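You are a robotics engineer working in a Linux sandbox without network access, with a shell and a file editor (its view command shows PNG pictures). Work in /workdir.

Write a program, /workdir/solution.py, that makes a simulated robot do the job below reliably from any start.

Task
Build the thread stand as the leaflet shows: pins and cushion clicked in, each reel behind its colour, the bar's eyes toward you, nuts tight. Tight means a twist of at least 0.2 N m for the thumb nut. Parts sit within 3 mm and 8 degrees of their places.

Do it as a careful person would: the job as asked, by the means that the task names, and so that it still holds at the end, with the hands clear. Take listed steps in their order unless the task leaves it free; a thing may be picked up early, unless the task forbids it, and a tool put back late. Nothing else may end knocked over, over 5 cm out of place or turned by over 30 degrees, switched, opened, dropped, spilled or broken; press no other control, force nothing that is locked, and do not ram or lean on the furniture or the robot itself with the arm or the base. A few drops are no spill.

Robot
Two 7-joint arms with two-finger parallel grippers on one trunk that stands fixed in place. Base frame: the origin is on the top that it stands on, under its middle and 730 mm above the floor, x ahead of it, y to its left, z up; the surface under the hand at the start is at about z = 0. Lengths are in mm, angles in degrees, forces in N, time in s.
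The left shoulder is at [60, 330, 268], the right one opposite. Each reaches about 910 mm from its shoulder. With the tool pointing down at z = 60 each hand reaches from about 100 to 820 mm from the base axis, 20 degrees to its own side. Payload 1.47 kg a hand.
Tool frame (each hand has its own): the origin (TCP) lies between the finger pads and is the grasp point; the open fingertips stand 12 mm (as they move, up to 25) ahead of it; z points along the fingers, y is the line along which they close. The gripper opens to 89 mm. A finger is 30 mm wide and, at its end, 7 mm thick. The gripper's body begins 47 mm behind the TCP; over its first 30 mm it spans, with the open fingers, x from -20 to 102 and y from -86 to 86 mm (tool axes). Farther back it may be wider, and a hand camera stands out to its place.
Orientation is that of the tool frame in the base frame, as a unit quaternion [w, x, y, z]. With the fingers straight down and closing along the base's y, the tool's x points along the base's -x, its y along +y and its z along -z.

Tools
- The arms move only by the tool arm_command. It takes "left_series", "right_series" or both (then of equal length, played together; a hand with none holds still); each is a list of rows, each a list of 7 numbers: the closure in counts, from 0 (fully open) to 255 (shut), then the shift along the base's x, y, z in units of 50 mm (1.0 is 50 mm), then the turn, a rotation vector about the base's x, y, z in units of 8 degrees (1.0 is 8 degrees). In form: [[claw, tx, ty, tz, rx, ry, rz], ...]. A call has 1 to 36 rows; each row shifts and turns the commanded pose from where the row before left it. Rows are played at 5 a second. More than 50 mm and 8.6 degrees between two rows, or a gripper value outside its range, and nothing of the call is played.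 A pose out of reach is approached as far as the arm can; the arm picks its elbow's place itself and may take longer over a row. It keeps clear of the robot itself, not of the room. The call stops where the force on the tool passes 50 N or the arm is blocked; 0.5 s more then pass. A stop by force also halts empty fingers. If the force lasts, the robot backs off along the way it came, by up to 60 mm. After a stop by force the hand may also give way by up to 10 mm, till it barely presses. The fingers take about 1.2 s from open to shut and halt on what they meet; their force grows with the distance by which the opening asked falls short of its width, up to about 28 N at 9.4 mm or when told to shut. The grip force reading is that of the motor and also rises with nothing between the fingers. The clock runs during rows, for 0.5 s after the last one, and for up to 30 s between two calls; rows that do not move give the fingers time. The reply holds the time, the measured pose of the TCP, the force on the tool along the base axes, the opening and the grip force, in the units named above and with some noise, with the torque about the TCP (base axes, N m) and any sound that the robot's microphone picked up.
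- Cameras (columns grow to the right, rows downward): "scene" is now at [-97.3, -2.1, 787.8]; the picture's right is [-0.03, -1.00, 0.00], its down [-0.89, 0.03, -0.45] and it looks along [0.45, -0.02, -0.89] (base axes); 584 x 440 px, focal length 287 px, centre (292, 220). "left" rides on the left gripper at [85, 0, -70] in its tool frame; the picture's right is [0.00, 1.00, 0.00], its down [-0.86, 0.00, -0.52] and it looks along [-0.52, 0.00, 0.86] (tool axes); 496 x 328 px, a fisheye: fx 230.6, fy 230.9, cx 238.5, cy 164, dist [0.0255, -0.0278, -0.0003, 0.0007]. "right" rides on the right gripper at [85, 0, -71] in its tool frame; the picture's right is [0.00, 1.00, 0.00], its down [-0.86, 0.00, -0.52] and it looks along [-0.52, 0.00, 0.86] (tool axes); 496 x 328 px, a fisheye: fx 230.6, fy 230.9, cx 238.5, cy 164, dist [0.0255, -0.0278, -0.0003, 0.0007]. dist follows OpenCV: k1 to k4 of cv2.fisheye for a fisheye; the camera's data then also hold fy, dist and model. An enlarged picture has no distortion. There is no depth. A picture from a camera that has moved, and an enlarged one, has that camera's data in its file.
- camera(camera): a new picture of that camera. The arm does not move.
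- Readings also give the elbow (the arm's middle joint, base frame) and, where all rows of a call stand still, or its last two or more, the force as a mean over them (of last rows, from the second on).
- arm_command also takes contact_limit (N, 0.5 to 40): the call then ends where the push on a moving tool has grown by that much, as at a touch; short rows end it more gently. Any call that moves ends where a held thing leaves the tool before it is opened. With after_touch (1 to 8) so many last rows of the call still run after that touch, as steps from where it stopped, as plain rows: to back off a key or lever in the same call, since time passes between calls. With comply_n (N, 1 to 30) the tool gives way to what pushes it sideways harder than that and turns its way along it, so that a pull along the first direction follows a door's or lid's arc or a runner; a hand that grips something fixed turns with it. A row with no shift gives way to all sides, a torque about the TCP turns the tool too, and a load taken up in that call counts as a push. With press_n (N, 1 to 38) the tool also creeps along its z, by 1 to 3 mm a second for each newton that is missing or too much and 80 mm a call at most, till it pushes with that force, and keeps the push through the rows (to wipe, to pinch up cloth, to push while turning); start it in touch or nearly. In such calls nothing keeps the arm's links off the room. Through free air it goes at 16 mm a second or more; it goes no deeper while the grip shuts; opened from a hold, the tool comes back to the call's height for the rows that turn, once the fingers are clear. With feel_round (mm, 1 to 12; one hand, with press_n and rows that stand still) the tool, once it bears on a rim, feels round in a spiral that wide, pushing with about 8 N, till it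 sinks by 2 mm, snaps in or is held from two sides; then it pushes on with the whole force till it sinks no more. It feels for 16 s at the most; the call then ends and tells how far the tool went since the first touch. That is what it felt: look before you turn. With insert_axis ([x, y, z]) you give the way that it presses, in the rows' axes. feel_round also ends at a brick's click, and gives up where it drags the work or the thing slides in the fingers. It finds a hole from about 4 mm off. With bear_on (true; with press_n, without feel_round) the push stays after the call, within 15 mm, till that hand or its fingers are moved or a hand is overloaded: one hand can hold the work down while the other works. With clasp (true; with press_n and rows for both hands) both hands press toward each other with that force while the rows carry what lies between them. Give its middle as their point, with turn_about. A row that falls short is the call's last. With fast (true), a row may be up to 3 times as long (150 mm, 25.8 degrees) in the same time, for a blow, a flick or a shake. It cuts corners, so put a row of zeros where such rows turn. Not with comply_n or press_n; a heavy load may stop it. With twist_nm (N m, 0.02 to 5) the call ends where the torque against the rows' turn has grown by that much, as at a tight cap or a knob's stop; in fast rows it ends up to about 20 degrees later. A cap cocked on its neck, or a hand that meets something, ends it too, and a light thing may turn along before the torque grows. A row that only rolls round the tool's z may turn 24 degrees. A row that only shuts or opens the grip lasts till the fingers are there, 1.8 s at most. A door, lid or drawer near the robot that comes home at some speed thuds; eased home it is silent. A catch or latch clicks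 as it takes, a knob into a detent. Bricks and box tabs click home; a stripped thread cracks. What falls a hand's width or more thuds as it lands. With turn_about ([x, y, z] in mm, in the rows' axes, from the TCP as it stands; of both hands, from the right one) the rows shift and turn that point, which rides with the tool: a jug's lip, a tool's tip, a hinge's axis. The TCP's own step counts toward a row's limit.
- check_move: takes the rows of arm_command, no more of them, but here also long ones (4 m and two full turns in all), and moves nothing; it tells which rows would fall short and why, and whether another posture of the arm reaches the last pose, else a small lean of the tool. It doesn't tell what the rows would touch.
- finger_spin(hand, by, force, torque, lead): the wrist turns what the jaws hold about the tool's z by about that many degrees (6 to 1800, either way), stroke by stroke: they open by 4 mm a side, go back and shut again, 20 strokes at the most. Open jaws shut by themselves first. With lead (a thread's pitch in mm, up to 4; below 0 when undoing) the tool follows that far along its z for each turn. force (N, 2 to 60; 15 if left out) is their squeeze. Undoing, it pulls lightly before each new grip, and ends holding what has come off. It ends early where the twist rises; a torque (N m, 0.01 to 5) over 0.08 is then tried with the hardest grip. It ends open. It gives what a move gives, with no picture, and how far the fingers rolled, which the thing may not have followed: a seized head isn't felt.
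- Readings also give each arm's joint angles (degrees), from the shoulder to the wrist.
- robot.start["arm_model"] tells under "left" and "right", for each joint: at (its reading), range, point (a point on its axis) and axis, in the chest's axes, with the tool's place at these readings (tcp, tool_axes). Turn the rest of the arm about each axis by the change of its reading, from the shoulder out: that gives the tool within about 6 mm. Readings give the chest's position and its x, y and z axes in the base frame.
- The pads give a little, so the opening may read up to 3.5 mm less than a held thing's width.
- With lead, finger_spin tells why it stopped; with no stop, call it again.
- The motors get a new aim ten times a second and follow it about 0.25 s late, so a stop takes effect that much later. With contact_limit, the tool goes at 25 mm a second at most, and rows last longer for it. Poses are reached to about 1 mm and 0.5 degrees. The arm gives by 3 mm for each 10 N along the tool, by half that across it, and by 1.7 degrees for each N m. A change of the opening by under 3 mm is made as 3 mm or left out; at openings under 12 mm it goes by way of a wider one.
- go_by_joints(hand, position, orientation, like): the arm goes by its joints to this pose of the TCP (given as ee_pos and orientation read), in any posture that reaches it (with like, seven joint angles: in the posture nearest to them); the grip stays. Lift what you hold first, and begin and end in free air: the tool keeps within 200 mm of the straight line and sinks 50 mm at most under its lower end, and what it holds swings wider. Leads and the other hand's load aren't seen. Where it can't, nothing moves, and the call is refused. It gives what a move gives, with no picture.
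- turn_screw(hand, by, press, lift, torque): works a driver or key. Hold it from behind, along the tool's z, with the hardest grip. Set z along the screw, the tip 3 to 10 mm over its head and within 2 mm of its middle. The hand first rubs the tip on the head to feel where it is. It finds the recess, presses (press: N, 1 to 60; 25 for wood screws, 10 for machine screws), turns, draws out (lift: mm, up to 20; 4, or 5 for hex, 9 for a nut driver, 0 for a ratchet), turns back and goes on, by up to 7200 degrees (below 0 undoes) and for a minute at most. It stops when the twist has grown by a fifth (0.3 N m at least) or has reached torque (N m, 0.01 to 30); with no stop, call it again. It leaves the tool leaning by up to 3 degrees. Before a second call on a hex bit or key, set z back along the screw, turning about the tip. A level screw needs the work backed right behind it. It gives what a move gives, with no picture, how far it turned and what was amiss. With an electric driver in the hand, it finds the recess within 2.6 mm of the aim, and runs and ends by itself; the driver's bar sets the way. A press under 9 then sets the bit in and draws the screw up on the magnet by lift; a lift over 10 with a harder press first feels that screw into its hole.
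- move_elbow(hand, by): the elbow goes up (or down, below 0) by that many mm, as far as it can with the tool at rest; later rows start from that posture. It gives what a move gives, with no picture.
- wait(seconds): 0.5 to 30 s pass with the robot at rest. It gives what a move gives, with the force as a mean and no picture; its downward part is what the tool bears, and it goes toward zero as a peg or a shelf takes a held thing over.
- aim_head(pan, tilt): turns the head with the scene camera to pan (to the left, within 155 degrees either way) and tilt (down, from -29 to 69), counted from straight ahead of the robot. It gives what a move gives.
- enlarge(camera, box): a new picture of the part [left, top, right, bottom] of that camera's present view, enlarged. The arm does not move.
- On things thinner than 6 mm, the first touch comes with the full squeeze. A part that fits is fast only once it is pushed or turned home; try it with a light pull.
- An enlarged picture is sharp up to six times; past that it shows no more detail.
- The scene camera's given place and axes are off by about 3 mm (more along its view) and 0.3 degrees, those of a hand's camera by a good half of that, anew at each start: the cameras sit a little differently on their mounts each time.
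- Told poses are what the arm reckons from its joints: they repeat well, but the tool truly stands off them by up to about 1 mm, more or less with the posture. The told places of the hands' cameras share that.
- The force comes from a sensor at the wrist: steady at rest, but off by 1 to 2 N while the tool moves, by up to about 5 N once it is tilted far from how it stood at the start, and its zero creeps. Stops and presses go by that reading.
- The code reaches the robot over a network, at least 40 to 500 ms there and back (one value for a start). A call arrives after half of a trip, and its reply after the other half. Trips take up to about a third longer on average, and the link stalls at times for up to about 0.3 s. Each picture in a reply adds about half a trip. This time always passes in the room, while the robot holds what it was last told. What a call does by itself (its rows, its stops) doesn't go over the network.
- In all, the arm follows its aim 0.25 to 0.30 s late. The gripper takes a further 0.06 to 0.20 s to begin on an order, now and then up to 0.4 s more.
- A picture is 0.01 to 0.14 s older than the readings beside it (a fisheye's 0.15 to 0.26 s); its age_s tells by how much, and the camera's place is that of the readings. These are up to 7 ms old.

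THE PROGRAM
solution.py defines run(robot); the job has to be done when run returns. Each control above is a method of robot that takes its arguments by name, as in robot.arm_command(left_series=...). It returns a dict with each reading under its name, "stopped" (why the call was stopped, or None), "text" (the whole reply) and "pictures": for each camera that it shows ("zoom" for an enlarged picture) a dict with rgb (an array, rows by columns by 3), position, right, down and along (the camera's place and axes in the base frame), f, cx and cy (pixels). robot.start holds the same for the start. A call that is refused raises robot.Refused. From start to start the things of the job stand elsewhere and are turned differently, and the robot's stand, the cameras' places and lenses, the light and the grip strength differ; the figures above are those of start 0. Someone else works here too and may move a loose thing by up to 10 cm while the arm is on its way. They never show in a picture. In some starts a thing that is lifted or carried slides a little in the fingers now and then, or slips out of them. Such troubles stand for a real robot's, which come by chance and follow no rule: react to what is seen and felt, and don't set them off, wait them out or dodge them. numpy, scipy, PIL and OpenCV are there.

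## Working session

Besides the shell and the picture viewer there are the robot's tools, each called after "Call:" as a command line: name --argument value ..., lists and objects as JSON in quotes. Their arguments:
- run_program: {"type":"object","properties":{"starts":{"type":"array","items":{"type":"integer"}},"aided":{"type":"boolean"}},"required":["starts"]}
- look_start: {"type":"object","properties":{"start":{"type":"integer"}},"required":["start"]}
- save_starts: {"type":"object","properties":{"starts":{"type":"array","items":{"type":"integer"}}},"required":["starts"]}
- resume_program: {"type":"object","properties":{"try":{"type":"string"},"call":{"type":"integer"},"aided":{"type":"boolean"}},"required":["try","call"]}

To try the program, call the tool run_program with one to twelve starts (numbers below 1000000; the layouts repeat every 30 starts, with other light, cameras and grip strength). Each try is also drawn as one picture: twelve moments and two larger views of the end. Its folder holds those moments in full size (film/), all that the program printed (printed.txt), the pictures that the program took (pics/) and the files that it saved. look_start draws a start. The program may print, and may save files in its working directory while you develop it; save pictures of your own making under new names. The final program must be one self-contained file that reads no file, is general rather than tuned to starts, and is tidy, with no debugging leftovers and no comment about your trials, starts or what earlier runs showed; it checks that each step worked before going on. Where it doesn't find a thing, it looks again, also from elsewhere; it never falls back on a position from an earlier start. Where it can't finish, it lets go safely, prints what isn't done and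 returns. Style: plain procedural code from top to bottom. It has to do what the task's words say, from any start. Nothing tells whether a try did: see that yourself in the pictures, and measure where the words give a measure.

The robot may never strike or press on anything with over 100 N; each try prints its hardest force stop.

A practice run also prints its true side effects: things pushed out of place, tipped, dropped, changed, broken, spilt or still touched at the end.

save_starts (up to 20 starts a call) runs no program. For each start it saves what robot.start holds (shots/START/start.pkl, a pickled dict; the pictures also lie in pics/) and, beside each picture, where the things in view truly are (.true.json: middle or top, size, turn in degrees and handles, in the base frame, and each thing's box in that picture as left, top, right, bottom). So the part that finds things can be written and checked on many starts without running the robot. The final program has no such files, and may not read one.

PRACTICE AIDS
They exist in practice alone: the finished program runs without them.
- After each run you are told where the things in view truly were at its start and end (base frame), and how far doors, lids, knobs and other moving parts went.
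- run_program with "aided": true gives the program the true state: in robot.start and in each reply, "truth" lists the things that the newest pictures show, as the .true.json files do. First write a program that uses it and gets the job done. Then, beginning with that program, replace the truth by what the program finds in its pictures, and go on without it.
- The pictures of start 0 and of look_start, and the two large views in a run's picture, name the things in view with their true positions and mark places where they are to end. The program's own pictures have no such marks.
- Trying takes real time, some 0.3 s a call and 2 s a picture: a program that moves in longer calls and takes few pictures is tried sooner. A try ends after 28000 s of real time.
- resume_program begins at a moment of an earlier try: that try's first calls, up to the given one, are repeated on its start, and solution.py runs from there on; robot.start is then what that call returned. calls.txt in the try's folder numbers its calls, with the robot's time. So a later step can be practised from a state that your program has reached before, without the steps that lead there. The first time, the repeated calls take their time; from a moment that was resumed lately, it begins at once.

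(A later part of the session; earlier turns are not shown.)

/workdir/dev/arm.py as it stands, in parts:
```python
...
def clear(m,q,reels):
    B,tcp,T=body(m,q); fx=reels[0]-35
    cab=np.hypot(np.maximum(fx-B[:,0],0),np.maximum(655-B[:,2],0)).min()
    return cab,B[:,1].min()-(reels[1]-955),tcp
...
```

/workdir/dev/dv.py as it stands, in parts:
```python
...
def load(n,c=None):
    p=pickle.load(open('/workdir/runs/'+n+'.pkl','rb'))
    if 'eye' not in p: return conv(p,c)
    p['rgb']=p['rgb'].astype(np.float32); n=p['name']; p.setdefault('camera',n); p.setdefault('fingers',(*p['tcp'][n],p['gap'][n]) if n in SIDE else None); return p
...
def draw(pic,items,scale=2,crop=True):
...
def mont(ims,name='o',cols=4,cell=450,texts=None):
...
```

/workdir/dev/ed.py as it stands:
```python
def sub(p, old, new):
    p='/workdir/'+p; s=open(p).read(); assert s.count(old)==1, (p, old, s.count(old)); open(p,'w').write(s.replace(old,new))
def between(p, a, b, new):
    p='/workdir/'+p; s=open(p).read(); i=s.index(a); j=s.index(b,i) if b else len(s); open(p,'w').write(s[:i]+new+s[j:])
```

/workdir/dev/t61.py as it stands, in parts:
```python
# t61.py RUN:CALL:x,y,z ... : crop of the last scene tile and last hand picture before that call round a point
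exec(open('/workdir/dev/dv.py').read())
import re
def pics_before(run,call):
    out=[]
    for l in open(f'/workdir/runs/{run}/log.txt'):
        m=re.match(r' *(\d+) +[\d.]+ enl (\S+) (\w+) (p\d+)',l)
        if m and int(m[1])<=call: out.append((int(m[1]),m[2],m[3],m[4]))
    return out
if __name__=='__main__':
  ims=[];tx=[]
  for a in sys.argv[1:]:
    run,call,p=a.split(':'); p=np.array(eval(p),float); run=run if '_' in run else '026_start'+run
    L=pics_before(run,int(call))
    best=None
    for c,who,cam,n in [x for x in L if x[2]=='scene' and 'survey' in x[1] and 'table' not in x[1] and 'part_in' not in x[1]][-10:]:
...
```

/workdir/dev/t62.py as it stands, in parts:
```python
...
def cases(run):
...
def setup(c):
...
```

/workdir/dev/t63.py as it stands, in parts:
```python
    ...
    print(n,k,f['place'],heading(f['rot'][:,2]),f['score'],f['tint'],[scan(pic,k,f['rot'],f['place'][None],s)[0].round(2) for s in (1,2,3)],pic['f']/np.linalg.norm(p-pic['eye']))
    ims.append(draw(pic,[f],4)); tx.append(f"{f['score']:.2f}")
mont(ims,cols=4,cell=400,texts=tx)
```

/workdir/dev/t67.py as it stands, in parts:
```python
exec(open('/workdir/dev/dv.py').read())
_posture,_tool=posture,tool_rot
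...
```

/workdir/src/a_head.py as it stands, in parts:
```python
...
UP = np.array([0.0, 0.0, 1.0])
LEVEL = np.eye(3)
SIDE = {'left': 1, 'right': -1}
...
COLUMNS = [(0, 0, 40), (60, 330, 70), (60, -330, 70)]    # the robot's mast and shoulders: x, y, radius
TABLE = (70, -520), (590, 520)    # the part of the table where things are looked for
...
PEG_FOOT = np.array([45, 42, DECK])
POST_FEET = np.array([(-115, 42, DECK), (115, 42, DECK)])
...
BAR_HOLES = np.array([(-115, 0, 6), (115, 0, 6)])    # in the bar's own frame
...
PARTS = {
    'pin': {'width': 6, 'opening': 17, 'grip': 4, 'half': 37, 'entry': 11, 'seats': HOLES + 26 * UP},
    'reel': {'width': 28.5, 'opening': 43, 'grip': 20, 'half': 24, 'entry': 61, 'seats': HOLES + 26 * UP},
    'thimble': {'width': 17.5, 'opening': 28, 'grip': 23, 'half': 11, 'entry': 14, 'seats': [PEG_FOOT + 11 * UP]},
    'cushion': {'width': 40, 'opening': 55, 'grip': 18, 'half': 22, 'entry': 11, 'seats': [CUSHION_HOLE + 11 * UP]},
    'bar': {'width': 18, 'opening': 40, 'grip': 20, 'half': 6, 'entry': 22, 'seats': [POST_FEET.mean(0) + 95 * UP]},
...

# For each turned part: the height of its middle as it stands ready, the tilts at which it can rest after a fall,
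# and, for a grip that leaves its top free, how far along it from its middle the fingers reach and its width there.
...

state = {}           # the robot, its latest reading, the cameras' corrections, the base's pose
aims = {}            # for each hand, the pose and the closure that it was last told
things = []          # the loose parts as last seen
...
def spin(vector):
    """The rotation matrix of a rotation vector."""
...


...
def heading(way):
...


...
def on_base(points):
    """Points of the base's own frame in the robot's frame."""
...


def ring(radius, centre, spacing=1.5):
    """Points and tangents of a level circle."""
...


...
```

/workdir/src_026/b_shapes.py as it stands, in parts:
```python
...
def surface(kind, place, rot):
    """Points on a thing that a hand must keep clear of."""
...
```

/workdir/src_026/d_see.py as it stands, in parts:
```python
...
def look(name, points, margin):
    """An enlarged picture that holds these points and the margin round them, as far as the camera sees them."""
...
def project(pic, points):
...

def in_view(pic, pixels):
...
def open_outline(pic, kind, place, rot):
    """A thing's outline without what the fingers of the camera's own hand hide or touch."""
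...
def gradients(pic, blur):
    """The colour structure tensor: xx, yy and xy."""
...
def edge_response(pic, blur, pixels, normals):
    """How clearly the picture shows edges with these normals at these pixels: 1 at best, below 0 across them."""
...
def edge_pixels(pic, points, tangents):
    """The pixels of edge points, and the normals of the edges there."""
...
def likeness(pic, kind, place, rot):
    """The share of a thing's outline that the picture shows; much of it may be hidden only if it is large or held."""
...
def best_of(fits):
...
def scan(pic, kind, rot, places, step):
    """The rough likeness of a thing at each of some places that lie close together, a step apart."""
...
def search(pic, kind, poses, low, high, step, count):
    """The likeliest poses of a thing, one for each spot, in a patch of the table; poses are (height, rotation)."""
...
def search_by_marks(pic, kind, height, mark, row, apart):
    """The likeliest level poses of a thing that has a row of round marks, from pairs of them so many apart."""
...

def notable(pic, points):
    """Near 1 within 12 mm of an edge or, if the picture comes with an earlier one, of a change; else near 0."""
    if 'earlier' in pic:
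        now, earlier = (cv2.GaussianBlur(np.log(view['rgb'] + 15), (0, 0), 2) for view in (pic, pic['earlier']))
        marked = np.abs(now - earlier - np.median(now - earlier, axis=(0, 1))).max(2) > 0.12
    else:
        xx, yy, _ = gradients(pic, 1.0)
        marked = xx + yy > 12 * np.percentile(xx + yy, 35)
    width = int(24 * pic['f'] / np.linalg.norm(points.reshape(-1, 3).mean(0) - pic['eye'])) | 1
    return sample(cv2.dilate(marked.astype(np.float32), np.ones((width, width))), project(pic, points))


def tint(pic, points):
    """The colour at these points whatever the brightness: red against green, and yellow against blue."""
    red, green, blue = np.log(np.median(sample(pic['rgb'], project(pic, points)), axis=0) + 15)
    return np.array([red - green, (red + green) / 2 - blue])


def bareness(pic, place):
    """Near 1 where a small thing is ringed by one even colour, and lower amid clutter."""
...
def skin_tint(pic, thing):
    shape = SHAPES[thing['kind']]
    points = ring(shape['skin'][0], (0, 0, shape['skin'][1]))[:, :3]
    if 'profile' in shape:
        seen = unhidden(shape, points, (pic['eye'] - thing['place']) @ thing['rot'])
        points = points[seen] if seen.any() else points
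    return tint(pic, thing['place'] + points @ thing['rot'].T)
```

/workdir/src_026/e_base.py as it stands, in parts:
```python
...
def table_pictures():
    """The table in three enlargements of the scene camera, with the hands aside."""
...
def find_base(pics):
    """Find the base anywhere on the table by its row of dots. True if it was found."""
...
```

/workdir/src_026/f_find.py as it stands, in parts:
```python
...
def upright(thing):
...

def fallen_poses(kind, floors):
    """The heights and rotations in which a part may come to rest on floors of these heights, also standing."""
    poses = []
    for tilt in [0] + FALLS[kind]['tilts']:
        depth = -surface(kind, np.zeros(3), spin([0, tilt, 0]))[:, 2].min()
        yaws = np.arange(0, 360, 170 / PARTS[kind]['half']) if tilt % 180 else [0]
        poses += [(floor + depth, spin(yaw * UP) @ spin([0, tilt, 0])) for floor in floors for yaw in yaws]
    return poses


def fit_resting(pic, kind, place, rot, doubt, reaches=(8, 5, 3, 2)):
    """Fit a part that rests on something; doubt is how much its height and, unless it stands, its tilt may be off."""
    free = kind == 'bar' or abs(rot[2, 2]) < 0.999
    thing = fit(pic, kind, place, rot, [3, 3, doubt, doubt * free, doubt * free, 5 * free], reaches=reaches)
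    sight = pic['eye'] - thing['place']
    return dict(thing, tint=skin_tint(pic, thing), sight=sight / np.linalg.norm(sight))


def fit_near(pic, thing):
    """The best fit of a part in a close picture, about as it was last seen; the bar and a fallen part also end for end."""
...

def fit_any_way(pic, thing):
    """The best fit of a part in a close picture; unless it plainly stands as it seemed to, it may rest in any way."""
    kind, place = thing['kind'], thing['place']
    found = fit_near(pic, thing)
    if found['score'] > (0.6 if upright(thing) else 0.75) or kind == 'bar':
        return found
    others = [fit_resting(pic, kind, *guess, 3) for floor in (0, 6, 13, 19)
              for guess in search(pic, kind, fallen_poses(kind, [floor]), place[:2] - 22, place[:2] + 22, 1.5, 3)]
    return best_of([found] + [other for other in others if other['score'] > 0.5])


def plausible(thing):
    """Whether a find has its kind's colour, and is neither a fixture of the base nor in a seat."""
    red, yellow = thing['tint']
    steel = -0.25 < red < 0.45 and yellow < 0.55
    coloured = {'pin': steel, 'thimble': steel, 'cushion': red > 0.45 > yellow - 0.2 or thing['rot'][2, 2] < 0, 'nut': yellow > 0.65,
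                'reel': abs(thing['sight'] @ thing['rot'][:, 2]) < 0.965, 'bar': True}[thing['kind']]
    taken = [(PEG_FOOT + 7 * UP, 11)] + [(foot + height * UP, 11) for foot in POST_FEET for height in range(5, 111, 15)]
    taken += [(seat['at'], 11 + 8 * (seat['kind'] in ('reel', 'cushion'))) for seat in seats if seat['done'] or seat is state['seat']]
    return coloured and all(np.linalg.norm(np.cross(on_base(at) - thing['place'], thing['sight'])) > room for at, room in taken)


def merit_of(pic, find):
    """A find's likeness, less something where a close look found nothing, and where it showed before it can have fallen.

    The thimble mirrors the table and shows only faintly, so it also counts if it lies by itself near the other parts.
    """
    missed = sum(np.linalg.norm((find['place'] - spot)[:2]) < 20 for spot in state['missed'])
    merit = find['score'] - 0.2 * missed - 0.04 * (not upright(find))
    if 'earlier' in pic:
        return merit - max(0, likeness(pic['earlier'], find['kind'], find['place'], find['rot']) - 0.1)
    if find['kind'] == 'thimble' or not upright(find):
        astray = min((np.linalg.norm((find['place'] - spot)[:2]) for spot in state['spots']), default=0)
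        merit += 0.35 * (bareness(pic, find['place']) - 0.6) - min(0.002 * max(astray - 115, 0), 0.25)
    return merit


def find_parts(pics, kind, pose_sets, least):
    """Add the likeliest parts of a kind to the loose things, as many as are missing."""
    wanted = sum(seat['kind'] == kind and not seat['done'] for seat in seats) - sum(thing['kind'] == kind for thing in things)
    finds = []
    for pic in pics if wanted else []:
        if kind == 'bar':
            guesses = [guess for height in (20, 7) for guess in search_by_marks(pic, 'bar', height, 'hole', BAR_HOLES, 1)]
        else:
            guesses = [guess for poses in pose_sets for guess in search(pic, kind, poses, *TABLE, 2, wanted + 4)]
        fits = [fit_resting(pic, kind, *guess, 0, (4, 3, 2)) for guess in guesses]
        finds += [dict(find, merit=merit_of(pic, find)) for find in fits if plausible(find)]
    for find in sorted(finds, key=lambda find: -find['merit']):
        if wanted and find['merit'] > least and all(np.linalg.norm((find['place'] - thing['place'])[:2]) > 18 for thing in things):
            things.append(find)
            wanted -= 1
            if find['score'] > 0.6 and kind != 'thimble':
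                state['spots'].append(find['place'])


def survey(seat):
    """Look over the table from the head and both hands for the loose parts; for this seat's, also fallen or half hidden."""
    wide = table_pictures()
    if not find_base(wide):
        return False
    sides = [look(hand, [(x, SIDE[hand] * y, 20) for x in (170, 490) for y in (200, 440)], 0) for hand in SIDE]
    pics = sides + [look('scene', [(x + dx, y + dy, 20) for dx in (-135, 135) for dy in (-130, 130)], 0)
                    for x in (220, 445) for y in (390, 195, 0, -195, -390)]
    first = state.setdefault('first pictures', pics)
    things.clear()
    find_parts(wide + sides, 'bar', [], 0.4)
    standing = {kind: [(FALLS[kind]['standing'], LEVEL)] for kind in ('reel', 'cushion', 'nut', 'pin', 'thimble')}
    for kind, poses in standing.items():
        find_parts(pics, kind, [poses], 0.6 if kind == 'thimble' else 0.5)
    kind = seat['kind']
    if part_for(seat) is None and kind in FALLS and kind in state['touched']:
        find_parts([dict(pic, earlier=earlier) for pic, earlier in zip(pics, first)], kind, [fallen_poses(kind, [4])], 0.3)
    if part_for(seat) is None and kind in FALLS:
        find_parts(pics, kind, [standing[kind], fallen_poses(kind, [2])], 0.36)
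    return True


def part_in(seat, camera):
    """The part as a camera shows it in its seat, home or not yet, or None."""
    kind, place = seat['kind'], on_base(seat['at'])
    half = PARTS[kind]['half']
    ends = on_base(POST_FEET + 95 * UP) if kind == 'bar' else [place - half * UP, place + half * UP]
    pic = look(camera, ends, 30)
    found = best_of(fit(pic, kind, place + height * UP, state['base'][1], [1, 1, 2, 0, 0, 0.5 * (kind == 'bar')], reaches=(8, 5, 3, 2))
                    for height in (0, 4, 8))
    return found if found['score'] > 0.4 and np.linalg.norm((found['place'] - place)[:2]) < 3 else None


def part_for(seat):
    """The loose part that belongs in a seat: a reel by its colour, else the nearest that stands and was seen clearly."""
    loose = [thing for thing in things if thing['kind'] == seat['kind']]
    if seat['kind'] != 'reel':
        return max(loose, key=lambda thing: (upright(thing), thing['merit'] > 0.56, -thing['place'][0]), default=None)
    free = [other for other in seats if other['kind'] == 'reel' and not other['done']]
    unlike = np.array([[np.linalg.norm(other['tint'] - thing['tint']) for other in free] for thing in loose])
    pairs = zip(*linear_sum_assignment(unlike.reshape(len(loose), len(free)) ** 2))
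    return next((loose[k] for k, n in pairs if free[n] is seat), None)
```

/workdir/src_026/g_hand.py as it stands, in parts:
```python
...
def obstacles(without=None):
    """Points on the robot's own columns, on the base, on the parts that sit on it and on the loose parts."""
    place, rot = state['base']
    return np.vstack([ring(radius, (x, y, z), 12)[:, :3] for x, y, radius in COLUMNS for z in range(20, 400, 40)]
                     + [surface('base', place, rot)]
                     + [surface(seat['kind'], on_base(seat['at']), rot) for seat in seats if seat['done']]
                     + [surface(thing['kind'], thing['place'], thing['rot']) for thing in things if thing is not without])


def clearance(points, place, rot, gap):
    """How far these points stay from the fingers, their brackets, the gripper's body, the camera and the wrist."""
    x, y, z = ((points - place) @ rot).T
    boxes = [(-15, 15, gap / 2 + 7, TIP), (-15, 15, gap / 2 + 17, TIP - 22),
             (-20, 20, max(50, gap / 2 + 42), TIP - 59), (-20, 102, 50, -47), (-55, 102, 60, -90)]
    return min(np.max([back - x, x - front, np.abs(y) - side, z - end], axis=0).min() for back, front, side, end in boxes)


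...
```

```bash
cd /workdir; cat > /tmp/p.py <<'E'
exec(open('/workdir/dev/ed.py').read())
between('src/a_head.py','# For each turned part: the height','state = {}','''# For each turned part: the height of its middle as it stands ready and, for a grip that leaves its top free,
# how far along it from its middle the fingers reach and its width there.
FALLS = {
    'pin': {'standing': 44, 'foot': 9, 'width': 6},
    'reel': {'standing': 29, 'foot': -6, 'width': 28.5},
    'thimble': {'standing': 13, 'foot': -4, 'width': 18.5},
    'cushion': {'standing': 29, 'foot': -13, 'width': 6},
    'nut': {'standing': 14, 'foot': -4, 'width': 12},
}

''')
between('src/d_see.py','def notable','    width = int(24','''def notable(pic, points):
    """Near 1 within 12 mm of an edge, else near 0."""
    xx, yy, _ = gradients(pic, 1.0)
    marked = xx + yy > 12 * np.percentile(xx + yy, 35)
''')
sub('src/d_see.py','''def tint(pic, points):''','''def change_from(earlier, pic):
    """A picture of what has changed since an earlier one of the same view."""
    return dict(pic, rgb=115 * (pic['rgb'] + 15) / (earlier['rgb'] + 15) - 15, fields={}, now=pic, earlier=earlier)


def tint(pic, points):''')
sub('src/d_see.py',"    return tint(pic, thing['place'] + points","    return tint(pic.get('now', pic), thing['place'] + points")
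between('src/f_find.py','def fallen_poses','def fit_resting','''def fallen_poses(kind, floor, step):
    """The heights and rotations of a part whose lowest point is at this height, at tilts a step apart."""
    poses = []
    for tilt in range(0, 181, step):
        depth = -surface(kind, np.zeros(3), spin([0, tilt, 0]))[:, 2].min()
        yaws = np.linspace(0, 360, int(2.2 * PARTS[kind]['half'] * np.sin(np.radians(tilt))) + 1, endpoint=False)
        poses += [(floor + depth, spin(yaw * UP) @ spin([0, tilt, 0])) for yaw in yaws]
    return poses


''')
between('src/f_find.py','def fit_any_way','def find_parts','''def fit_any_way(pic, thing):
    """The best fit of a part in a close picture; unless it plainly stands as it seemed to, it may rest in any way."""
    kind, place = thing['kind'], thing['place']
    found = fit_near(pic, thing)
    if found['score'] > (0.6 if upright(thing) and not thing['may have fallen'] else 0.8) or kind == 'bar':
        return found
    others = [fit_resting(pic, kind, *guess, 3) for floor in (0, 6, 13, 19)
              for guess in search(pic, kind, fallen_poses(kind, floor, 15), place[:2] - 22, place[:2] + 22, 1.5, 3)]
    return best_of([found] + [other for other in others if other['score'] > 0.45])


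def open_seats(kind):
    return [seat for seat in seats if seat['kind'] == kind and not seat['done']]


def unlike(thing, seat):
    return np.linalg.norm(thing['tint'] - seat['tint'])


def plausible(thing):
    """Whether a find has its kind's colour, and is neither a fixture of the base nor in a seat."""
    kind, (red, yellow) = thing['kind'], thing['tint']
    taken = [(seat['at'], 11 + 8 * (seat['kind'] in ('reel', 'cushion'))) for seat in seats if seat['done'] or seat['tried']]
    if kind == 'reel':
        fitting = abs(thing['sight'] @ thing['rot'][:, 2]) < 0.965 and any(unlike(thing, seat) < 0.65 for seat in open_seats(kind))
    elif kind in ('cushion', 'bar'):
        fitting = kind == 'bar' or red > 0.45 > yellow - 0.2 or not upright(thing)
    else:
        fitting = yellow > 0.65 if kind == 'nut' else -0.25 < red < 0.45 and yellow < 0.55
        taken += [(PEG_FOOT + 7 * UP, 11)] + [(foot + height * UP, 11) for foot in POST_FEET for height in range(5, 111, 15)]
    return fitting and all(np.linalg.norm(np.cross(on_base(at) - thing['place'], thing['sight'])) > room for at, room in taken)


def merit_of(pic, find):
    """A find's likeness, less something where a close look found nothing, and where it shows less now than it did.

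    A fallen part and the thimble, which mirrors the table, show only faintly: they count more near the other parts.
    """
    kind, place, rot = find['kind'], find['place'], find['rot']
    missed = sum(np.linalg.norm((place - spot)[:2]) < 20 for spot in state['missed'])
    merit = find['score'] - 0.2 * missed - 0.04 * (not upright(find))
    astray = min((np.linalg.norm((place - spot)[:2]) for spot in state['spots']), default=0)
    remote = np.clip(0.002 * (astray - 115), 0, 0.25)
    if 'earlier' in pic:
        gain = likeness(pic['now'], kind, place, rot) - likeness(pic['earlier'], kind, place, rot)
        return merit - remote + min(gain - 0.2, 0)
    return merit - remote + 0.35 * (bareness(pic, place) - 0.6) if kind == 'thimble' or not upright(find) else merit


''')
sub('src/f_find.py',"""    wanted = sum(seat['kind'] == kind and not seat['done'] for seat in seats) - sum""","""    wanted = len(open_seats(kind)) - sum""")
sub('src/f_find.py',"""search(pic, kind, poses, *TABLE, 2, wanted + 4)]""","""search(pic, kind, poses, *TABLE, 2, count)]""")
sub('src/f_find.py',"""        else:
            guesses = [guess for poses""","""        else:
            count = 20 if 'earlier' in pic else wanted + 4
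            guesses = [guess for poses""")
sub('src/f_find.py',"""            things.append(find)
""","""            things.append(dict(find, **{'may have fallen': kind in state['touched']}))
""")
between('src/f_find.py',"    kind = seat['kind']\n    if part_for(seat) is None and kind in FALLS and","def part_in","""    kind = seat['kind']
    if kind in FALLS and kind in state['touched']:
        find_parts(list(map(change_from, first, pics))[len(sides):], kind, [fallen_poses(kind, 4, 30)], 0.2)
    if kind in FALLS and part_for(seat) is None:
        find_parts(pics, kind, [standing[kind], fallen_poses(kind, 2, 90)], 0.36)
    return True


""")
between('src/f_find.py',"    free = [other for other",None,"""    free = open_seats('reel')
    costs = np.reshape([unlike(thing, other) ** 2 for thing in loose for other in free], (len(loose), len(free)))
    for k, n in zip(*linear_sum_assignment(costs)):
        if free[n] is seat and all(unlike(loose[k], seat) < unlike(loose[k], other) + 0.17 for other in seats if 'tint' in other):
            return loose[k]
    return None

""")
E
python /tmp/p.py; cat > dev/t62b.py <<'E'
exec(open('/workdir/dev/t62.py').read().split("if __name__")[0])
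def one(c):
    seat,P=setup(c); t=time.process_time(); k=c['kind']
    for x in seats: x['tried']=x is seat
    T=[np.array(x[0]) for x in c['T'] if x[2]>6 or k=='cushion']
    things[:]=[x for x in things if x['kind']!=k or k in('pin','reel')][:0]
    global open_seats
    o=open_seats; allf=[]
    pics=list(map(change_from,state['first pictures'],P[3:]))[2:]
    for pic in pics:
        G=search(pic,k,fallen_poses(k,4,30),*TABLE,2,20)
        allf+=[dict(f,merit=merit_of(pic,f),ok=plausible(f)) for f in (fit_resting(pic,k,*g,0,(4,3,2)) for g in G)]
    allf.sort(key=lambda f:-f['merit'])
    d=lambda x:min(np.linalg.norm((x['place']-p)[:2]) for p in T)
    sh=lambda x:f"{x['place'].round().astype(int).tolist()} t{np.degrees(np.arccos(np.clip(x['rot'][2,2],-1,1))):.0f} s{x['score']:.2f} m{x['merit']:.2f}{'' if x['ok'] else ' NO'}"
    return f"{c['run'][9:]:3s}{c['pics'][0]} {k:7s} T {[(np.array(x[0]).astype(int).tolist(),x[2]) for x in c['T']]} TRUE "+'; '.join([sh(x) for x in allf if d(x)<15][:1])+' FALSE '+'; '.join([sh(x) for x in allf if d(x)>=15 and x['ok']][:2])+f' {time.process_time()-t:.0f}s'
C=[c for r in sorted(glob.glob('/workdir/runs/'+sys.argv[1])) for c in cases(os.path.basename(r)) if c['kind']!='bar' and any(x[2]>6 or c['kind']=='cushion' and x[0][2]<25 for x in c['T']) and (len(sys.argv)<3 or c['kind'] in sys.argv[2])]
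cv2.setNumThreads(1)
with Pool(2) as p:
    for r in p.imap(one,C): print(r,flush=True)
E
time OMP_NUM_THREADS=1 timeout 550 python dev/t62b.py '026*' pin,cushion,thimble
```

```text
1  p042 pin     T [([296, -207, 5], 93)] TRUE [295, -196, 24] t120 s0.28 m0.24 FALSE [255, -213, 37] t30 s0.39 m0.35; [558, -431, 24] t120 s0.34 m0.30 499s
1  p275 cushion T [([352, -292, 37], 42)] TRUE [358, -295, 25] t30 s0.62 m0.58 FALSE [316, 111, 25] t30 s0.40 m0.36; [371, -297, 24] t90 s0.39 m0.35 236s
13 p182 cushion T [([326, -123, 22], 0)] TRUE [323, -124, 26] t0 s0.61 m0.61 FALSE [307, -135, 24] t90 s0.18 m0.08; [413, -300, 26] t150 s0.13 m0.06 292s
real	9m10.015s
user	0m0.339s
sys	0m0.098s
```

```bash
cd /workdir; cat > dev/t68.py <<'E'
exec(open('/workdir/dev/t62.py').read().split("if __name__")[0])
ims=[]
for r,k in (('026_start1','pin'),('026_start3','pin'),('026_start9','pin'),('026_start5','thimble'),('026_start5','reel'),('026_start1','reel')):
    c=[c for c in cases(r) if c['kind']==k][0]; seat,P=setup(c); p=np.array(c['T'][0][0],float)
    D=list(map(change_from,state['first pictures'],P[3:]))[2:]
    d=max(D,key=lambda pic:min(project(pic,p).min(),(np.array(pic['rgb'].shape[1::-1])-project(pic,p)).min()))
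    ims.append(np.clip(d['rgb'],0,255)[:,:,::-1].astype(np.uint8)); print(d['rgb'].shape)
mont(ims,cols=3,cell=560)
E
python dev/t68.py
```

```text
(440, 584, 3)
(440, 584, 3)
(440, 584, 3)
(440, 584, 3)
(440, 584, 3)
(440, 584, 3)
```

View /workdir/pics/o.png

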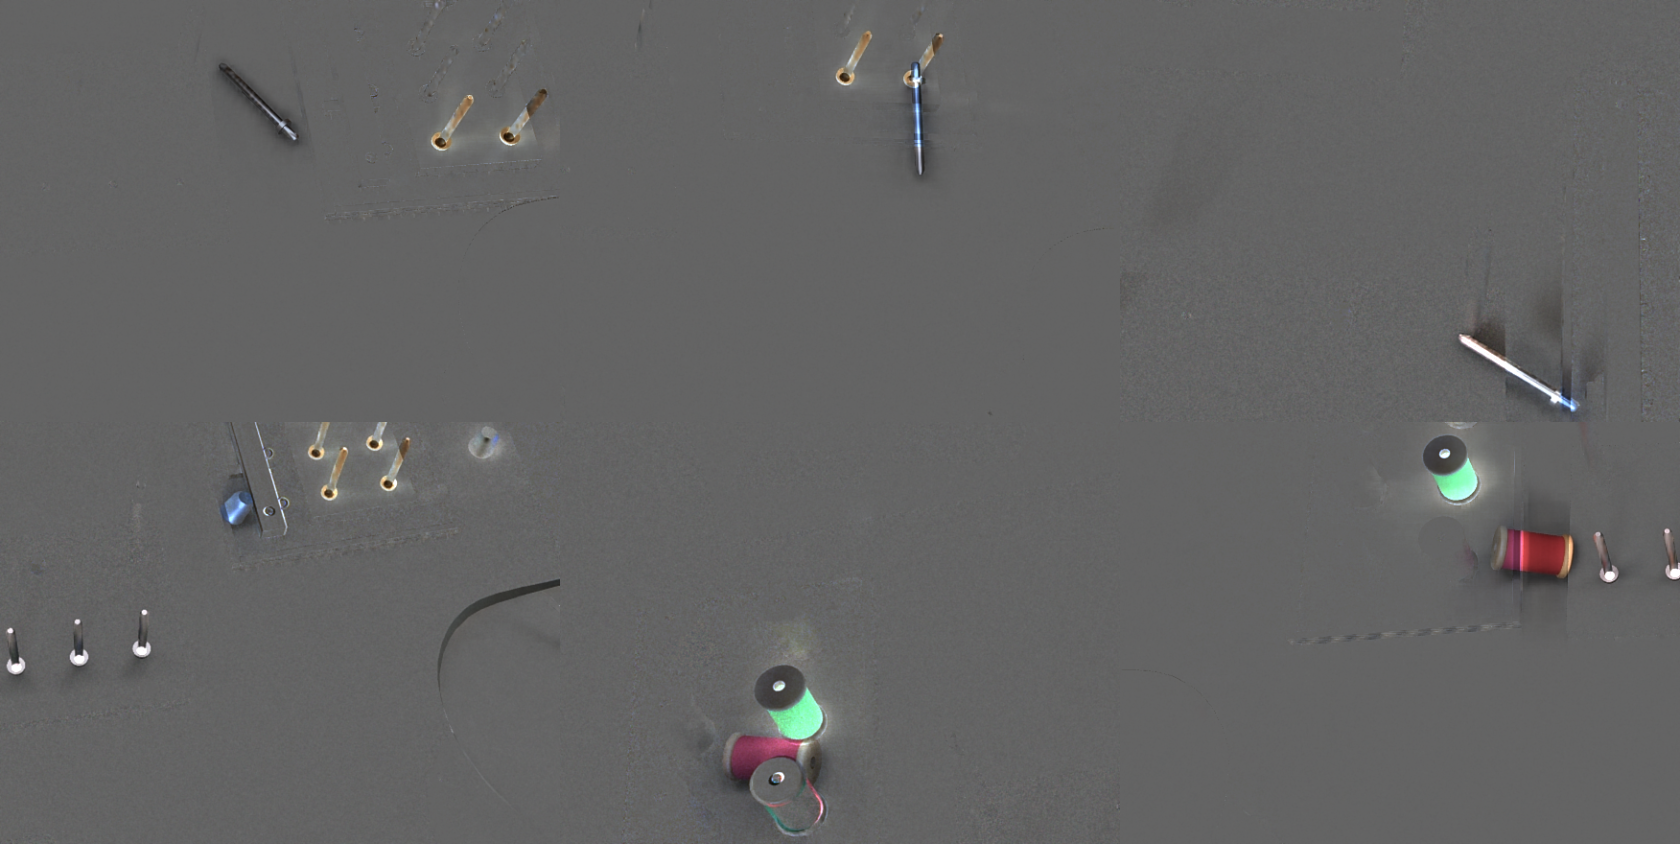

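```bash
cd /workdir; cat > /tmp/p.py <<'E'
exec(open('/workdir/dev/ed.py').read())
between('src/d_see.py','def change_from','def tint','''def change_from(earlier, pic):
    """A picture of what has changed since an earlier one of the same view."""
    ratio = (pic['rgb'] + 15) / (earlier['rgb'] + 15)
    return dict(pic, rgb=115 * ratio / np.median(ratio, axis=(0, 1)) - 15, fields={}, now=pic, earlier=earlier)


def changed_spots(change, known):
    """The middles of the part-sized patches in a picture of changes, outside the outlines of these things."""
    marked = (np.abs(np.log((change['rgb'] + 15) / 115)).max(2) > 0.25).astype(np.uint8)
    for thing in known:
        hull = cv2.convexHull(project(change, surface(thing['kind'], thing['place'], thing['rot'])).astype(np.int32))
        cv2.fillConvexPoly(marked, hull, 0)
        cv2.polylines(marked, [hull], True, 0, 9)
    marked = cv2.dilate(cv2.erode(marked, np.ones((3, 3))), np.ones((7, 7)))
    _, _, boxes, middles = cv2.connectedComponentsWithStats(marked)
    rays = np.column_stack([(middles - change['centre']) / change['f'], np.ones(len(middles))]) @ change['axes'].T
    depths = (14 - change['eye'][2]) / rays[:, 2]
    areas = boxes[:, cv2.CC_STAT_AREA] * (depths / change['f']) ** 2
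    return (change['eye'] + depths[:, None] * rays)[(areas > 120) & (areas < 5000)]


''')
between('src/f_find.py','def find_parts','def part_in','''def rough_poses(pic, kind, pose_sets, count):
    """Poses worth fitting: the bar's by its holes; in a picture of changes, one for each patch that no known part explains."""
    if kind == 'bar':
        return [guess for height in (20, 7) for guess in search_by_marks(pic, 'bar', height, 'hole', BAR_HOLES, 1)]
    patches = [TABLE]
    if 'earlier' in pic:
        patches, count = [(spot[:2] - 14, spot[:2] + 14) for spot in changed_spots(pic, state['first things'] + things + seated())], 1
    return [guess for patch in patches for poses in pose_sets for guess in search(pic, kind, poses, *patch, 2, count)]


def find_parts(pics, kind, pose_sets, least):
    """Add the likeliest parts of a kind to the loose things, as many as are missing."""
    wanted = len(open_seats(kind)) - sum(thing['kind'] == kind for thing in things)
    finds = []
    for pic in pics if wanted else []:
        fits = [fit_resting(pic, kind, *guess, 0, (4, 3, 2)) for guess in rough_poses(pic, kind, pose_sets, wanted + 4)]
        finds += [dict(find, merit=merit_of(pic, find), doubtful=kind in state['touched']) for find in fits if plausible(find)]
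    for find in sorted(finds, key=lambda find: -find['merit']):
        if wanted and find['merit'] > least and all(np.linalg.norm((find['place'] - thing['place'])[:2]) > 18 for thing in things):
            things.append(find)
            wanted -= 1
            if find['score'] > 0.6 and kind != 'thimble':
                state['spots'].append(find['place'])


def survey(seat):
    """Look over the table from the head and both hands for the loose parts; for this seat's, also fallen or half hidden."""
    wide = table_pictures()
    if not find_base(wide):
        return False
    sides = [look(hand, [(x, SIDE[hand] * y, 20) for x in (170, 490) for y in (200, 440)], 0) for hand in SIDE]
    tiles = [look('scene', [(x + dx, y + dy, 20) for dx in (-135, 135) for dy in (-130, 130)], 0)
             for x in (220, 445) for y in (390, 195, 0, -195, -390)]
    things.clear()
    find_parts(wide + sides, 'bar', [], 0.4)
    standing = {kind: [(FALLS[kind]['standing'], LEVEL)] for kind in ('reel', 'cushion', 'nut', 'pin', 'thimble')}
    for kind, poses in standing.items():
        find_parts(sides + tiles, kind, [poses], 0.6 if kind == 'thimble' else 0.5)
    state.setdefault('first tiles', tiles)
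    state.setdefault('first things', [dict(thing) for thing in things])
    kind = seat['kind']
    if kind in FALLS and kind in state['touched']:
        find_parts(list(map(change_from, state['first tiles'], tiles)), kind, [fallen_poses(kind, 6, 30)], 0.05)
    if kind in FALLS and part_for(seat) is None:
        find_parts(sides + tiles, kind, [standing[kind], fallen_poses(kind, 2, 90)], 0.36)
    return True


''')
sub('src/f_find.py',"not thing['may have fallen']","not thing['doubtful']")
sub('src/f_find.py',"min(gain - 0.2, 0)","min(gain, 0)")
sub('src/f_find.py','''def unlike(''','''def seated():
    return [{'kind': seat['kind'], 'place': on_base(seat['at']), 'rot': state['base'][1]} for seat in seats if seat['done']]


def unlike(''')
sub('src/f_find.py',"    return found if found['score'] > 0.4 and","    return dict(found, doubtful=False) if found['score'] > 0.4 and")
between('src/g_hand.py',"    place, rot = state['base']\n    return np.vstack([ring","def clearance","""    return np.vstack([ring(radius, (x, y, z), 12)[:, :3] for x, y, radius in COLUMNS for z in range(20, 400, 40)]
                     + [surface('base', *state['base'])]
                     + [surface(thing['kind'], thing['place'], thing['rot']) for thing in things + seated() if thing is not without])


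""")
E
python /tmp/p.py; cat > dev/t62b.py <<'E'
exec(open('/workdir/dev/t62.py').read().split("if __name__")[0])
def one(c):
    seat,P=setup(c); t=time.process_time(); k=c['kind']
    for x in seats: x['tried']=x is seat
    T=[np.array(x[0]) for x in c['T'] if x[2]>6 or k=='cushion']
    f0=sorted(glob.glob(f"/workdir/runs/{c['run']}/state*.pkl"))[0]; first=pickle.load(open(f0,'rb'))[2]
    state['first things']=first+[dict(kind='pin',place=p,rot=LEVEL) for p in state['spots'] if abs(p[2]-44)<1]
    things[:]=[]; allf=[]; n=0
    for pic in list(map(change_from,state['first pictures'],P[3:]))[2:]:
        G=rough_poses(pic,k,[fallen_poses(k,6,30)],5); n+=len(G)
        allf+=[dict(f,merit=merit_of(pic,f),ok=plausible(f)) for f in (fit_resting(pic,k,*g,0,(4,3,2)) for g in G)]
    allf.sort(key=lambda f:-f['merit'])
    d=lambda x:min(np.linalg.norm((x['place']-p)[:2]) for p in T)
    sh=lambda x:f"{x['place'].round().astype(int).tolist()} t{np.degrees(np.arccos(np.clip(x['rot'][2,2],-1,1))):.0f} s{x['score']:.2f} m{x['merit']:.2f}{'' if x['ok'] else ' NO'}"
    return f"{c['run'][9:]:3s}{c['pics'][0]} {k:7s} n{n} T {[(np.array(x[0]).astype(int).tolist(),x[2]) for x in c['T']]} TRUE "+'; '.join([sh(x) for x in allf if d(x)<20][:1])+' FALSE '+'; '.join([sh(x) for x in allf if d(x)>=20 and x['ok']][:2])+f' {time.process_time()-t:.0f}s'
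C=[c for r in sorted(glob.glob('/workdir/runs/'+sys.argv[1])) for c in cases(os.path.basename(r)) if c['kind']!='bar' and any(x[2]>6 or c['kind']=='cushion' and x[0][2]<25 for x in c['T']) and (len(sys.argv)<3 or c['kind'] in sys.argv[2])]
cv2.setNumThreads(1)
with Pool(2) as p:
    for r in p.imap(one,C): print(r,flush=True)
E
time OMP_NUM_THREADS=1 timeout 550 python dev/t62b.py '026*'
```

```text
1  p042 pin     n6 T [([296, -207, 5], 93)] TRUE [299, -188, 39] t150 s0.46 m0.42 FALSE [560, -442, 27] t60 s0.30 m0.24; [304, -182, 39] t150 s0.28 m0.24 5s
1  p151 reel    n9 T [([264, 121, 23], 66)] TRUE [262, 120, 30] t60 s0.53 m0.49 FALSE [274, -215, 30] t120 s0.22 m0.18; [460, -543, 30] t120 s0.27 m0.10 6s
1  p188 reel    n15 T [([262, 123, 23], 64), ([317, 121, 22], 65)] TRUE [313, 115, 30] t60 s0.45 m0.41 FALSE [300, 107, 30] t120 s0.35 m0.31; [300, 108, 30] t120 s0.32 m0.28 13s
1  p275 cushion n24 T [([352, -292, 37], 42)] TRUE [357, -294, 27] t30 s0.62 m0.58 FALSE [322, 104, 28] t150 s0.36 m0.32; [328, 106, 27] t120 s0.30 m0.26 15s
13 p071 reel    n8 T [([247, 186, 26], 102)] TRUE [247, 183, 30] t120 s0.59 m0.55 FALSE [470, -497, 30] t120 s0.26 m0.02; [313, -276, 30] t120 s0.15 m-0.01 6s
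13 p140 reel    n4 T [([213, 105, 43], 180)] TRUE  FALSE [569, 437, 30] t60 s0.34 m0.06; [320, 230, 34] t30 s0.27 m0.01 4s
13 p182 cushion n24 T [([326, -123, 22], 0)] TRUE [322, -124, 28] t0 s0.60 m0.60 FALSE [263, 289, 28] t150 s0.36 m0.03; [369, -294, 27] t30 s0.52 m-0.00 17s
3  p039 pin     n2 T [([272, -260, 19], 107)] TRUE [272, -274, 39] t30 s0.12 m0.02 FALSE [250, -259, 27] t60 s0.35 m0.31 2s
3  p170 reel    n17 T [([288, 197, 13], 90)] TRUE [284, 196, 21] t90 s0.72 m0.68 FALSE [304, 184, 30] t120 s0.35 m0.31; [277, -276, 34] t150 s0.25 m0.21 12s
3  p237 thimble n16 T [([371, -358, 11], 180)] TRUE [368, -354, 16] t90 s0.46 m0.42 FALSE [269, -270, 20] t60 s0.29 m0.25; [316, 184, 17] t120 s0.28 m0.24 4s
5  p071 reel    n8 T [([347, 237, 19], 90)] TRUE [339, 240, 30] t60 s0.34 m0.26 FALSE [559, 442, 30] t120 s0.20 m0.00; [470, -491, 30] t120 s0.23 m-0.02 5s
5  p137 reel    n8 T [([347, 237, 19], 90)] TRUE [351, 245, 34] t150 s0.25 m0.21 NO FALSE [332, 219, 30] t120 s0.25 m0.21; [344, 259, 21] t90 s0.18 m0.14 5s
5  p158 thimble n20 T [([300, -197, 21], 20)] TRUE [301, -197, 20] t30 s0.55 m0.51 FALSE [195, 50, 20] t30 s0.36 m0.32; [349, 225, 17] t120 s0.34 m0.30 9s
5  p224 cushion n17 T [([398, -33, 17], 180)] TRUE [393, -31, 27] t30 s0.75 m0.62 FALSE [340, 238, 26] t90 s0.37 m0.33; [339, 241, 27] t120 s0.32 m0.28 11s
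9  p039 pin     n7 T [([339, -60, 18], 84)] TRUE [331, -68, 26] t120 s0.26 m0.22 FALSE [567, -418, 39] t150 s0.21 m-0.02; [502, -507, 26] t120 s0.23 m-0.06 6s
9  p204 thimble n27 T [([407, -370, 16], 92)] TRUE [411, -373, 16] t90 s0.46 m0.31 FALSE [331, -77, 17] t120 s0.27 m0.23; [424, 344, 16] t90 s0.37 m0.19 9s
9  p226 cushion n27 T [([501, 144, 17], 180)] TRUE [495, 142, 27] t30 s0.65 m0.46 FALSE [356, -63, 27] t120 s0.26 m0.22; [488, -229, 27] t120 s0.17 m0.13 16s
real	1m19.130s
user	2m25.075s
sys	0m2.387s
```

```bash
cd /workdir; cat > dev/t69.py <<'E'
exec(open('/workdir/dev/t61.py').read().split("if __name__")[0])
ims=[];tx=[]
for run,a,b,p in (('026_start1',230,346,(296,-207,5)),('026_start3',210,333,(272,-260,19)),('026_start9',209,319,(339,-60,18))):
    p=np.array(p,float)
    for c,who,cam,n in pics_before(run,b):
        if c>a and 'look_closely' in who:
            pic=load(run+'/'+n)
            if in_view(pic,project(pic,p)):
                t=time.process_time()
                f=fit_any_way(pic,dict(kind='pin',place=p*[1,1,0]+[5,-4,14],rot=LEVEL,doubtful=True))
                print(run,n,f['place'],np.degrees(np.arccos(f['rot'][2,2])).round(),heading(f['rot'][:,2]),f['score'],time.process_time()-t)
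                ims.append(draw(pic,[f],2,False)); tx.append(n)
mont(ims,cols=3,cell=560,texts=tx)
E
python dev/t69.py
```

```text
026_start1 p101 [ 283.43 -231.64   15.01] 0.0 0.0 0.14991732275167188 25.249508395
026_start3 p082 [ 267.12 -267.55   35.86] 166.0 -83.94568262525453 0.45937544051172285 21.189680128
026_start3 p098 [ 260.52 -286.75   23.13] 91.0 -89.83185781081541 0.5329533151802988 23.698504943999993
026_start3 p099 [ 268.19 -246.1    16.47] 0.0 0.0 0.3356517281682643 25.384676619000004
026_start3 p115 [ 261.75 -284.62   14.12] 0.0 0.0 0.18997572779546712 22.815371354999996
026_start3 p131 [ 261.68 -283.6    11.8 ] 107.0 -89.91632612211508 0.5672469461793952 25.24127396899999
026_start3 p147 [ 284.06 -261.27   14.89] 0.0 0.0 0.35192305182650796 17.912822153000008
026_start9 p098 [340.95 -67.52  39.33] 28.0 -122.66922842088312 0.5799553669549324 23.537153139999987
```

View /workdir/pics/o.png

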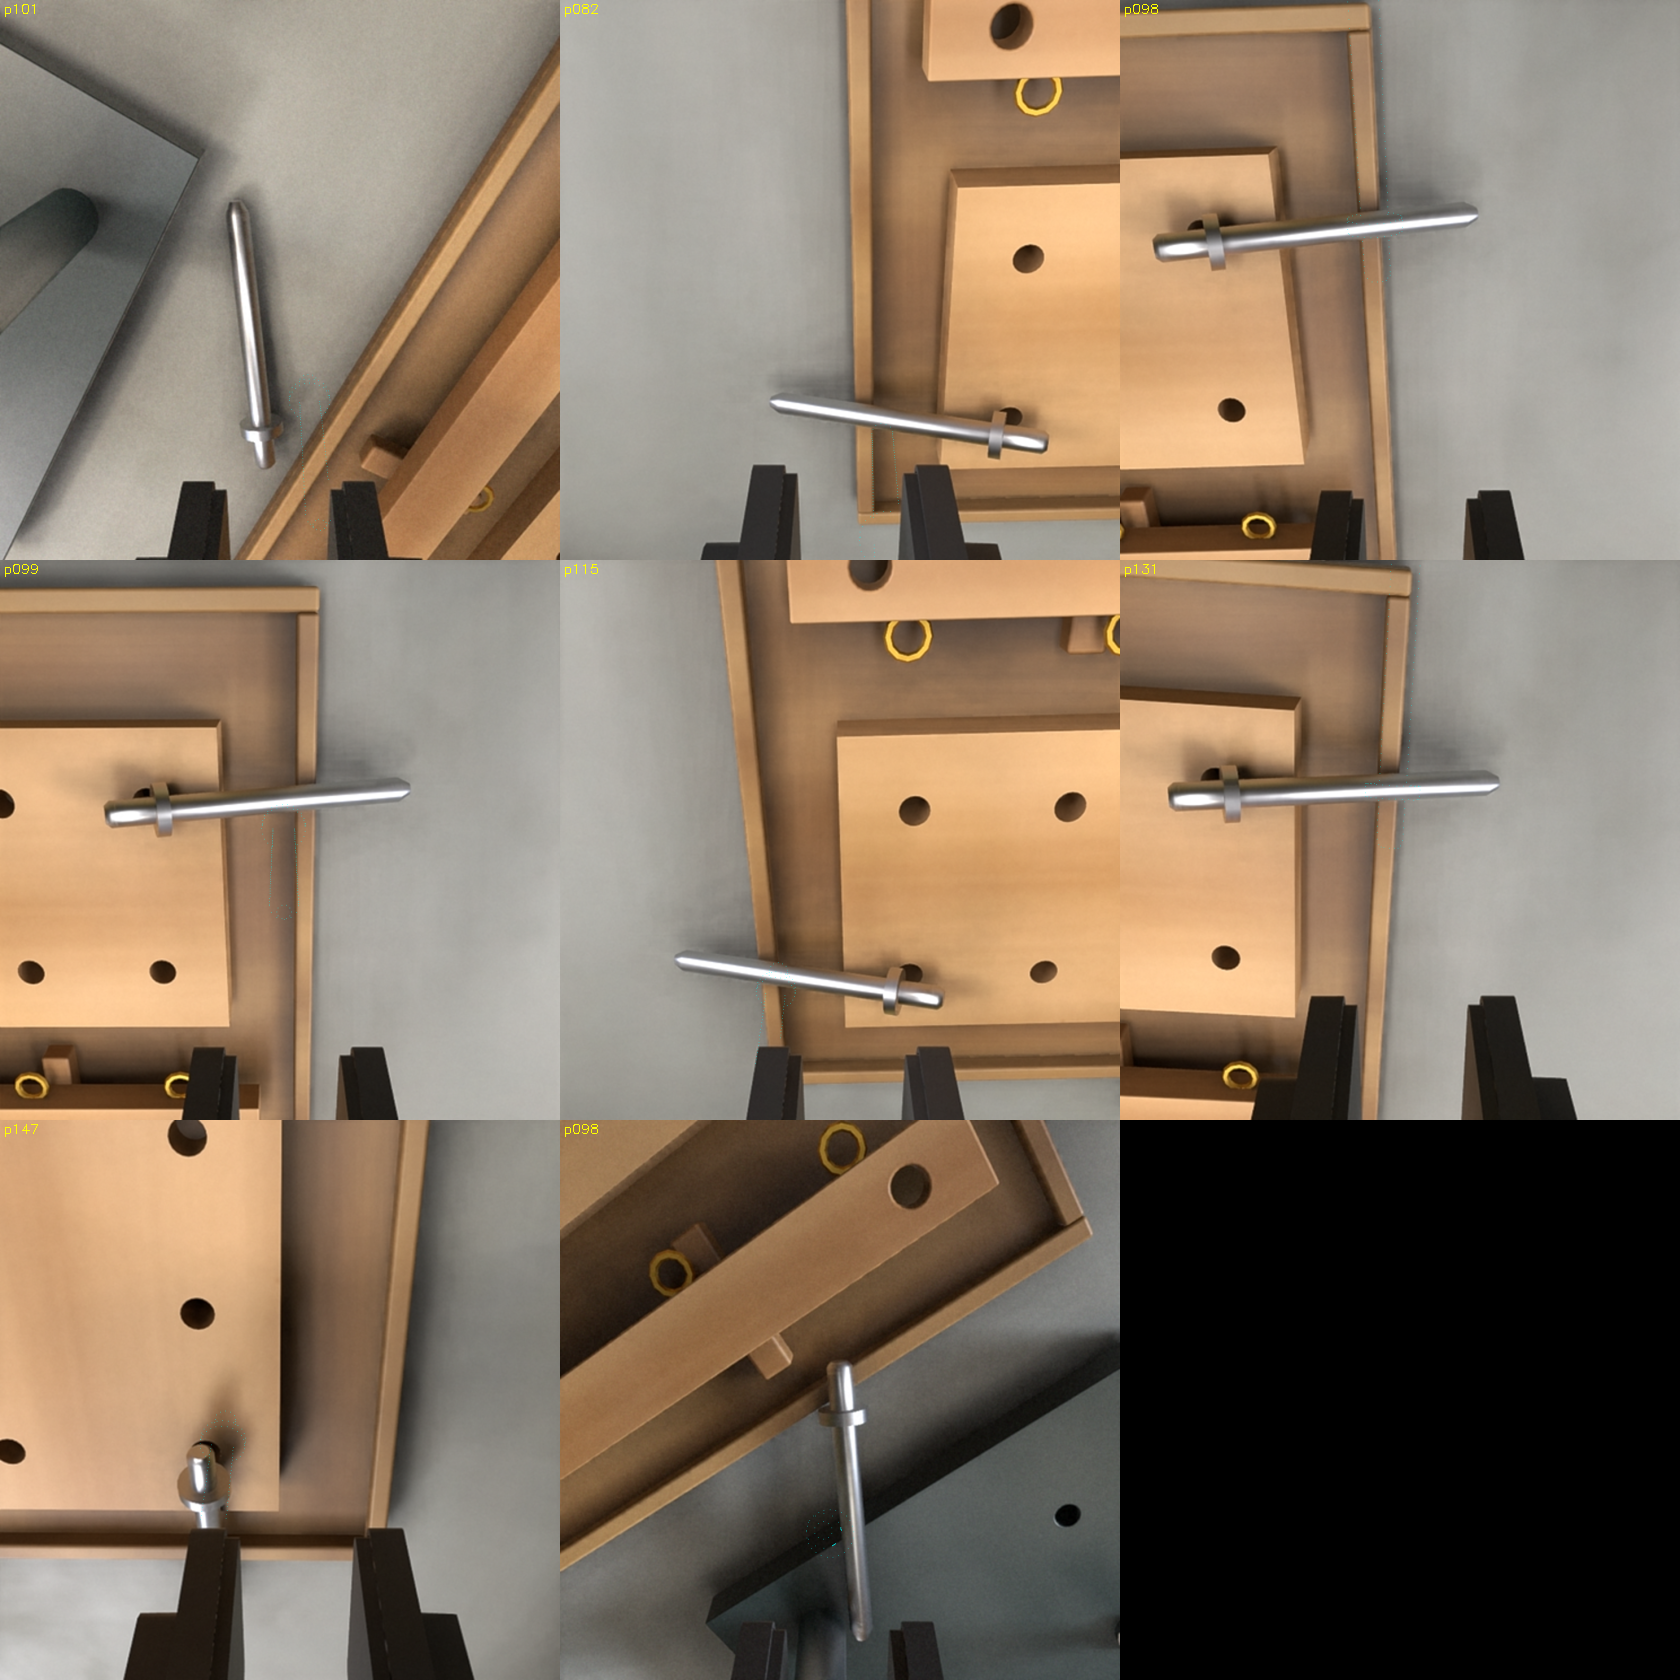

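```bash
cd /workdir; cat > dev/t70.py <<'E'
exec(open('/workdir/dev/dv.py').read())
ims=[];tx=[];TR=[]
for n,p,t,y in (('026_start1/p101',(296,-207,5),93,32.5),('026_start3/p082',(272,-260,19),107,None),('026_start3/p098',(272,-260,19),107,None),('026_start9/p098',(339,-60,18),84,None)):
    pic=load(n); p=np.array(p,float)
    poses=[(p[2],spin(y*UP)@spin([0,t,0])) for y in np.arange(0,360,1.5)]
    G=search(pic,'pin',poses,p[:2]-2,p[:2]+2,0.5,1)
    f=best_of(fit_resting(pic,'pin',*g,3) for g in G); TR.append(f)
    pix,nor=edge_pixels(pic,*open_outline(pic,'pin',f['place'],f['rot']))
    print(n,f['place'],heading(f['rot'][:,2]),'%.2f'%f['score'],'px/mm %.1f'%(pic['f']/np.linalg.norm(p-pic['eye'])),[(s,scan(pic,'pin',f['rot'],f['place'][None],s)[0].round(2).item()) for s in (0.5,1,1.5,2,3)],'mean',[np.clip(edge_response(pic,b,pix,nor),-.3,.8).mean().round(2).item() for b in (1,2,3,4)])
    ims.append(draw(pic,[f],3)); tx.append(f"{f['score']:.2f}")
pickle.dump(TR,open('/tmp/tr.pkl','wb'))
mont(ims,cols=4,cell=420,texts=tx)
E
python dev/t70.py
```

```text
026_start1/p101 [ 296.91 -206.42    4.47] 32.53457882136088 0.49 px/mm 3.3 [(0.5, 0.35), (1, 0.24), (1.5, 0.24), (2, 0.16), (3, 0.12)] mean [0.5, 0.33, 0.22, 0.21]
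026_start3/p082 [ 272.42 -259.72   19.19] -179.3018525040244 0.69 px/mm 3.4 [(0.5, 0.55), (1, 0.39), (1.5, 0.28), (2, 0.28), (3, 0.29)] mean [0.59, 0.41, 0.31, 0.33]
026_start3/p098 [ 271.99 -260.43   19.82] -179.70764947758553 0.61 px/mm 3.8 [(0.5, 0.49), (1, 0.31), (1.5, 0.19), (2, 0.13), (3, 0.06)] mean [0.51, 0.33, 0.21, 0.19]
026_start9/p098 [339.36 -59.99  17.08] 62.08182410941363 0.57 px/mm 3.5 [(0.5, 0.46), (1, 0.43), (1.5, 0.41), (2, 0.41), (3, 0.35)] mean [0.52, 0.52, 0.51, 0.49]
```

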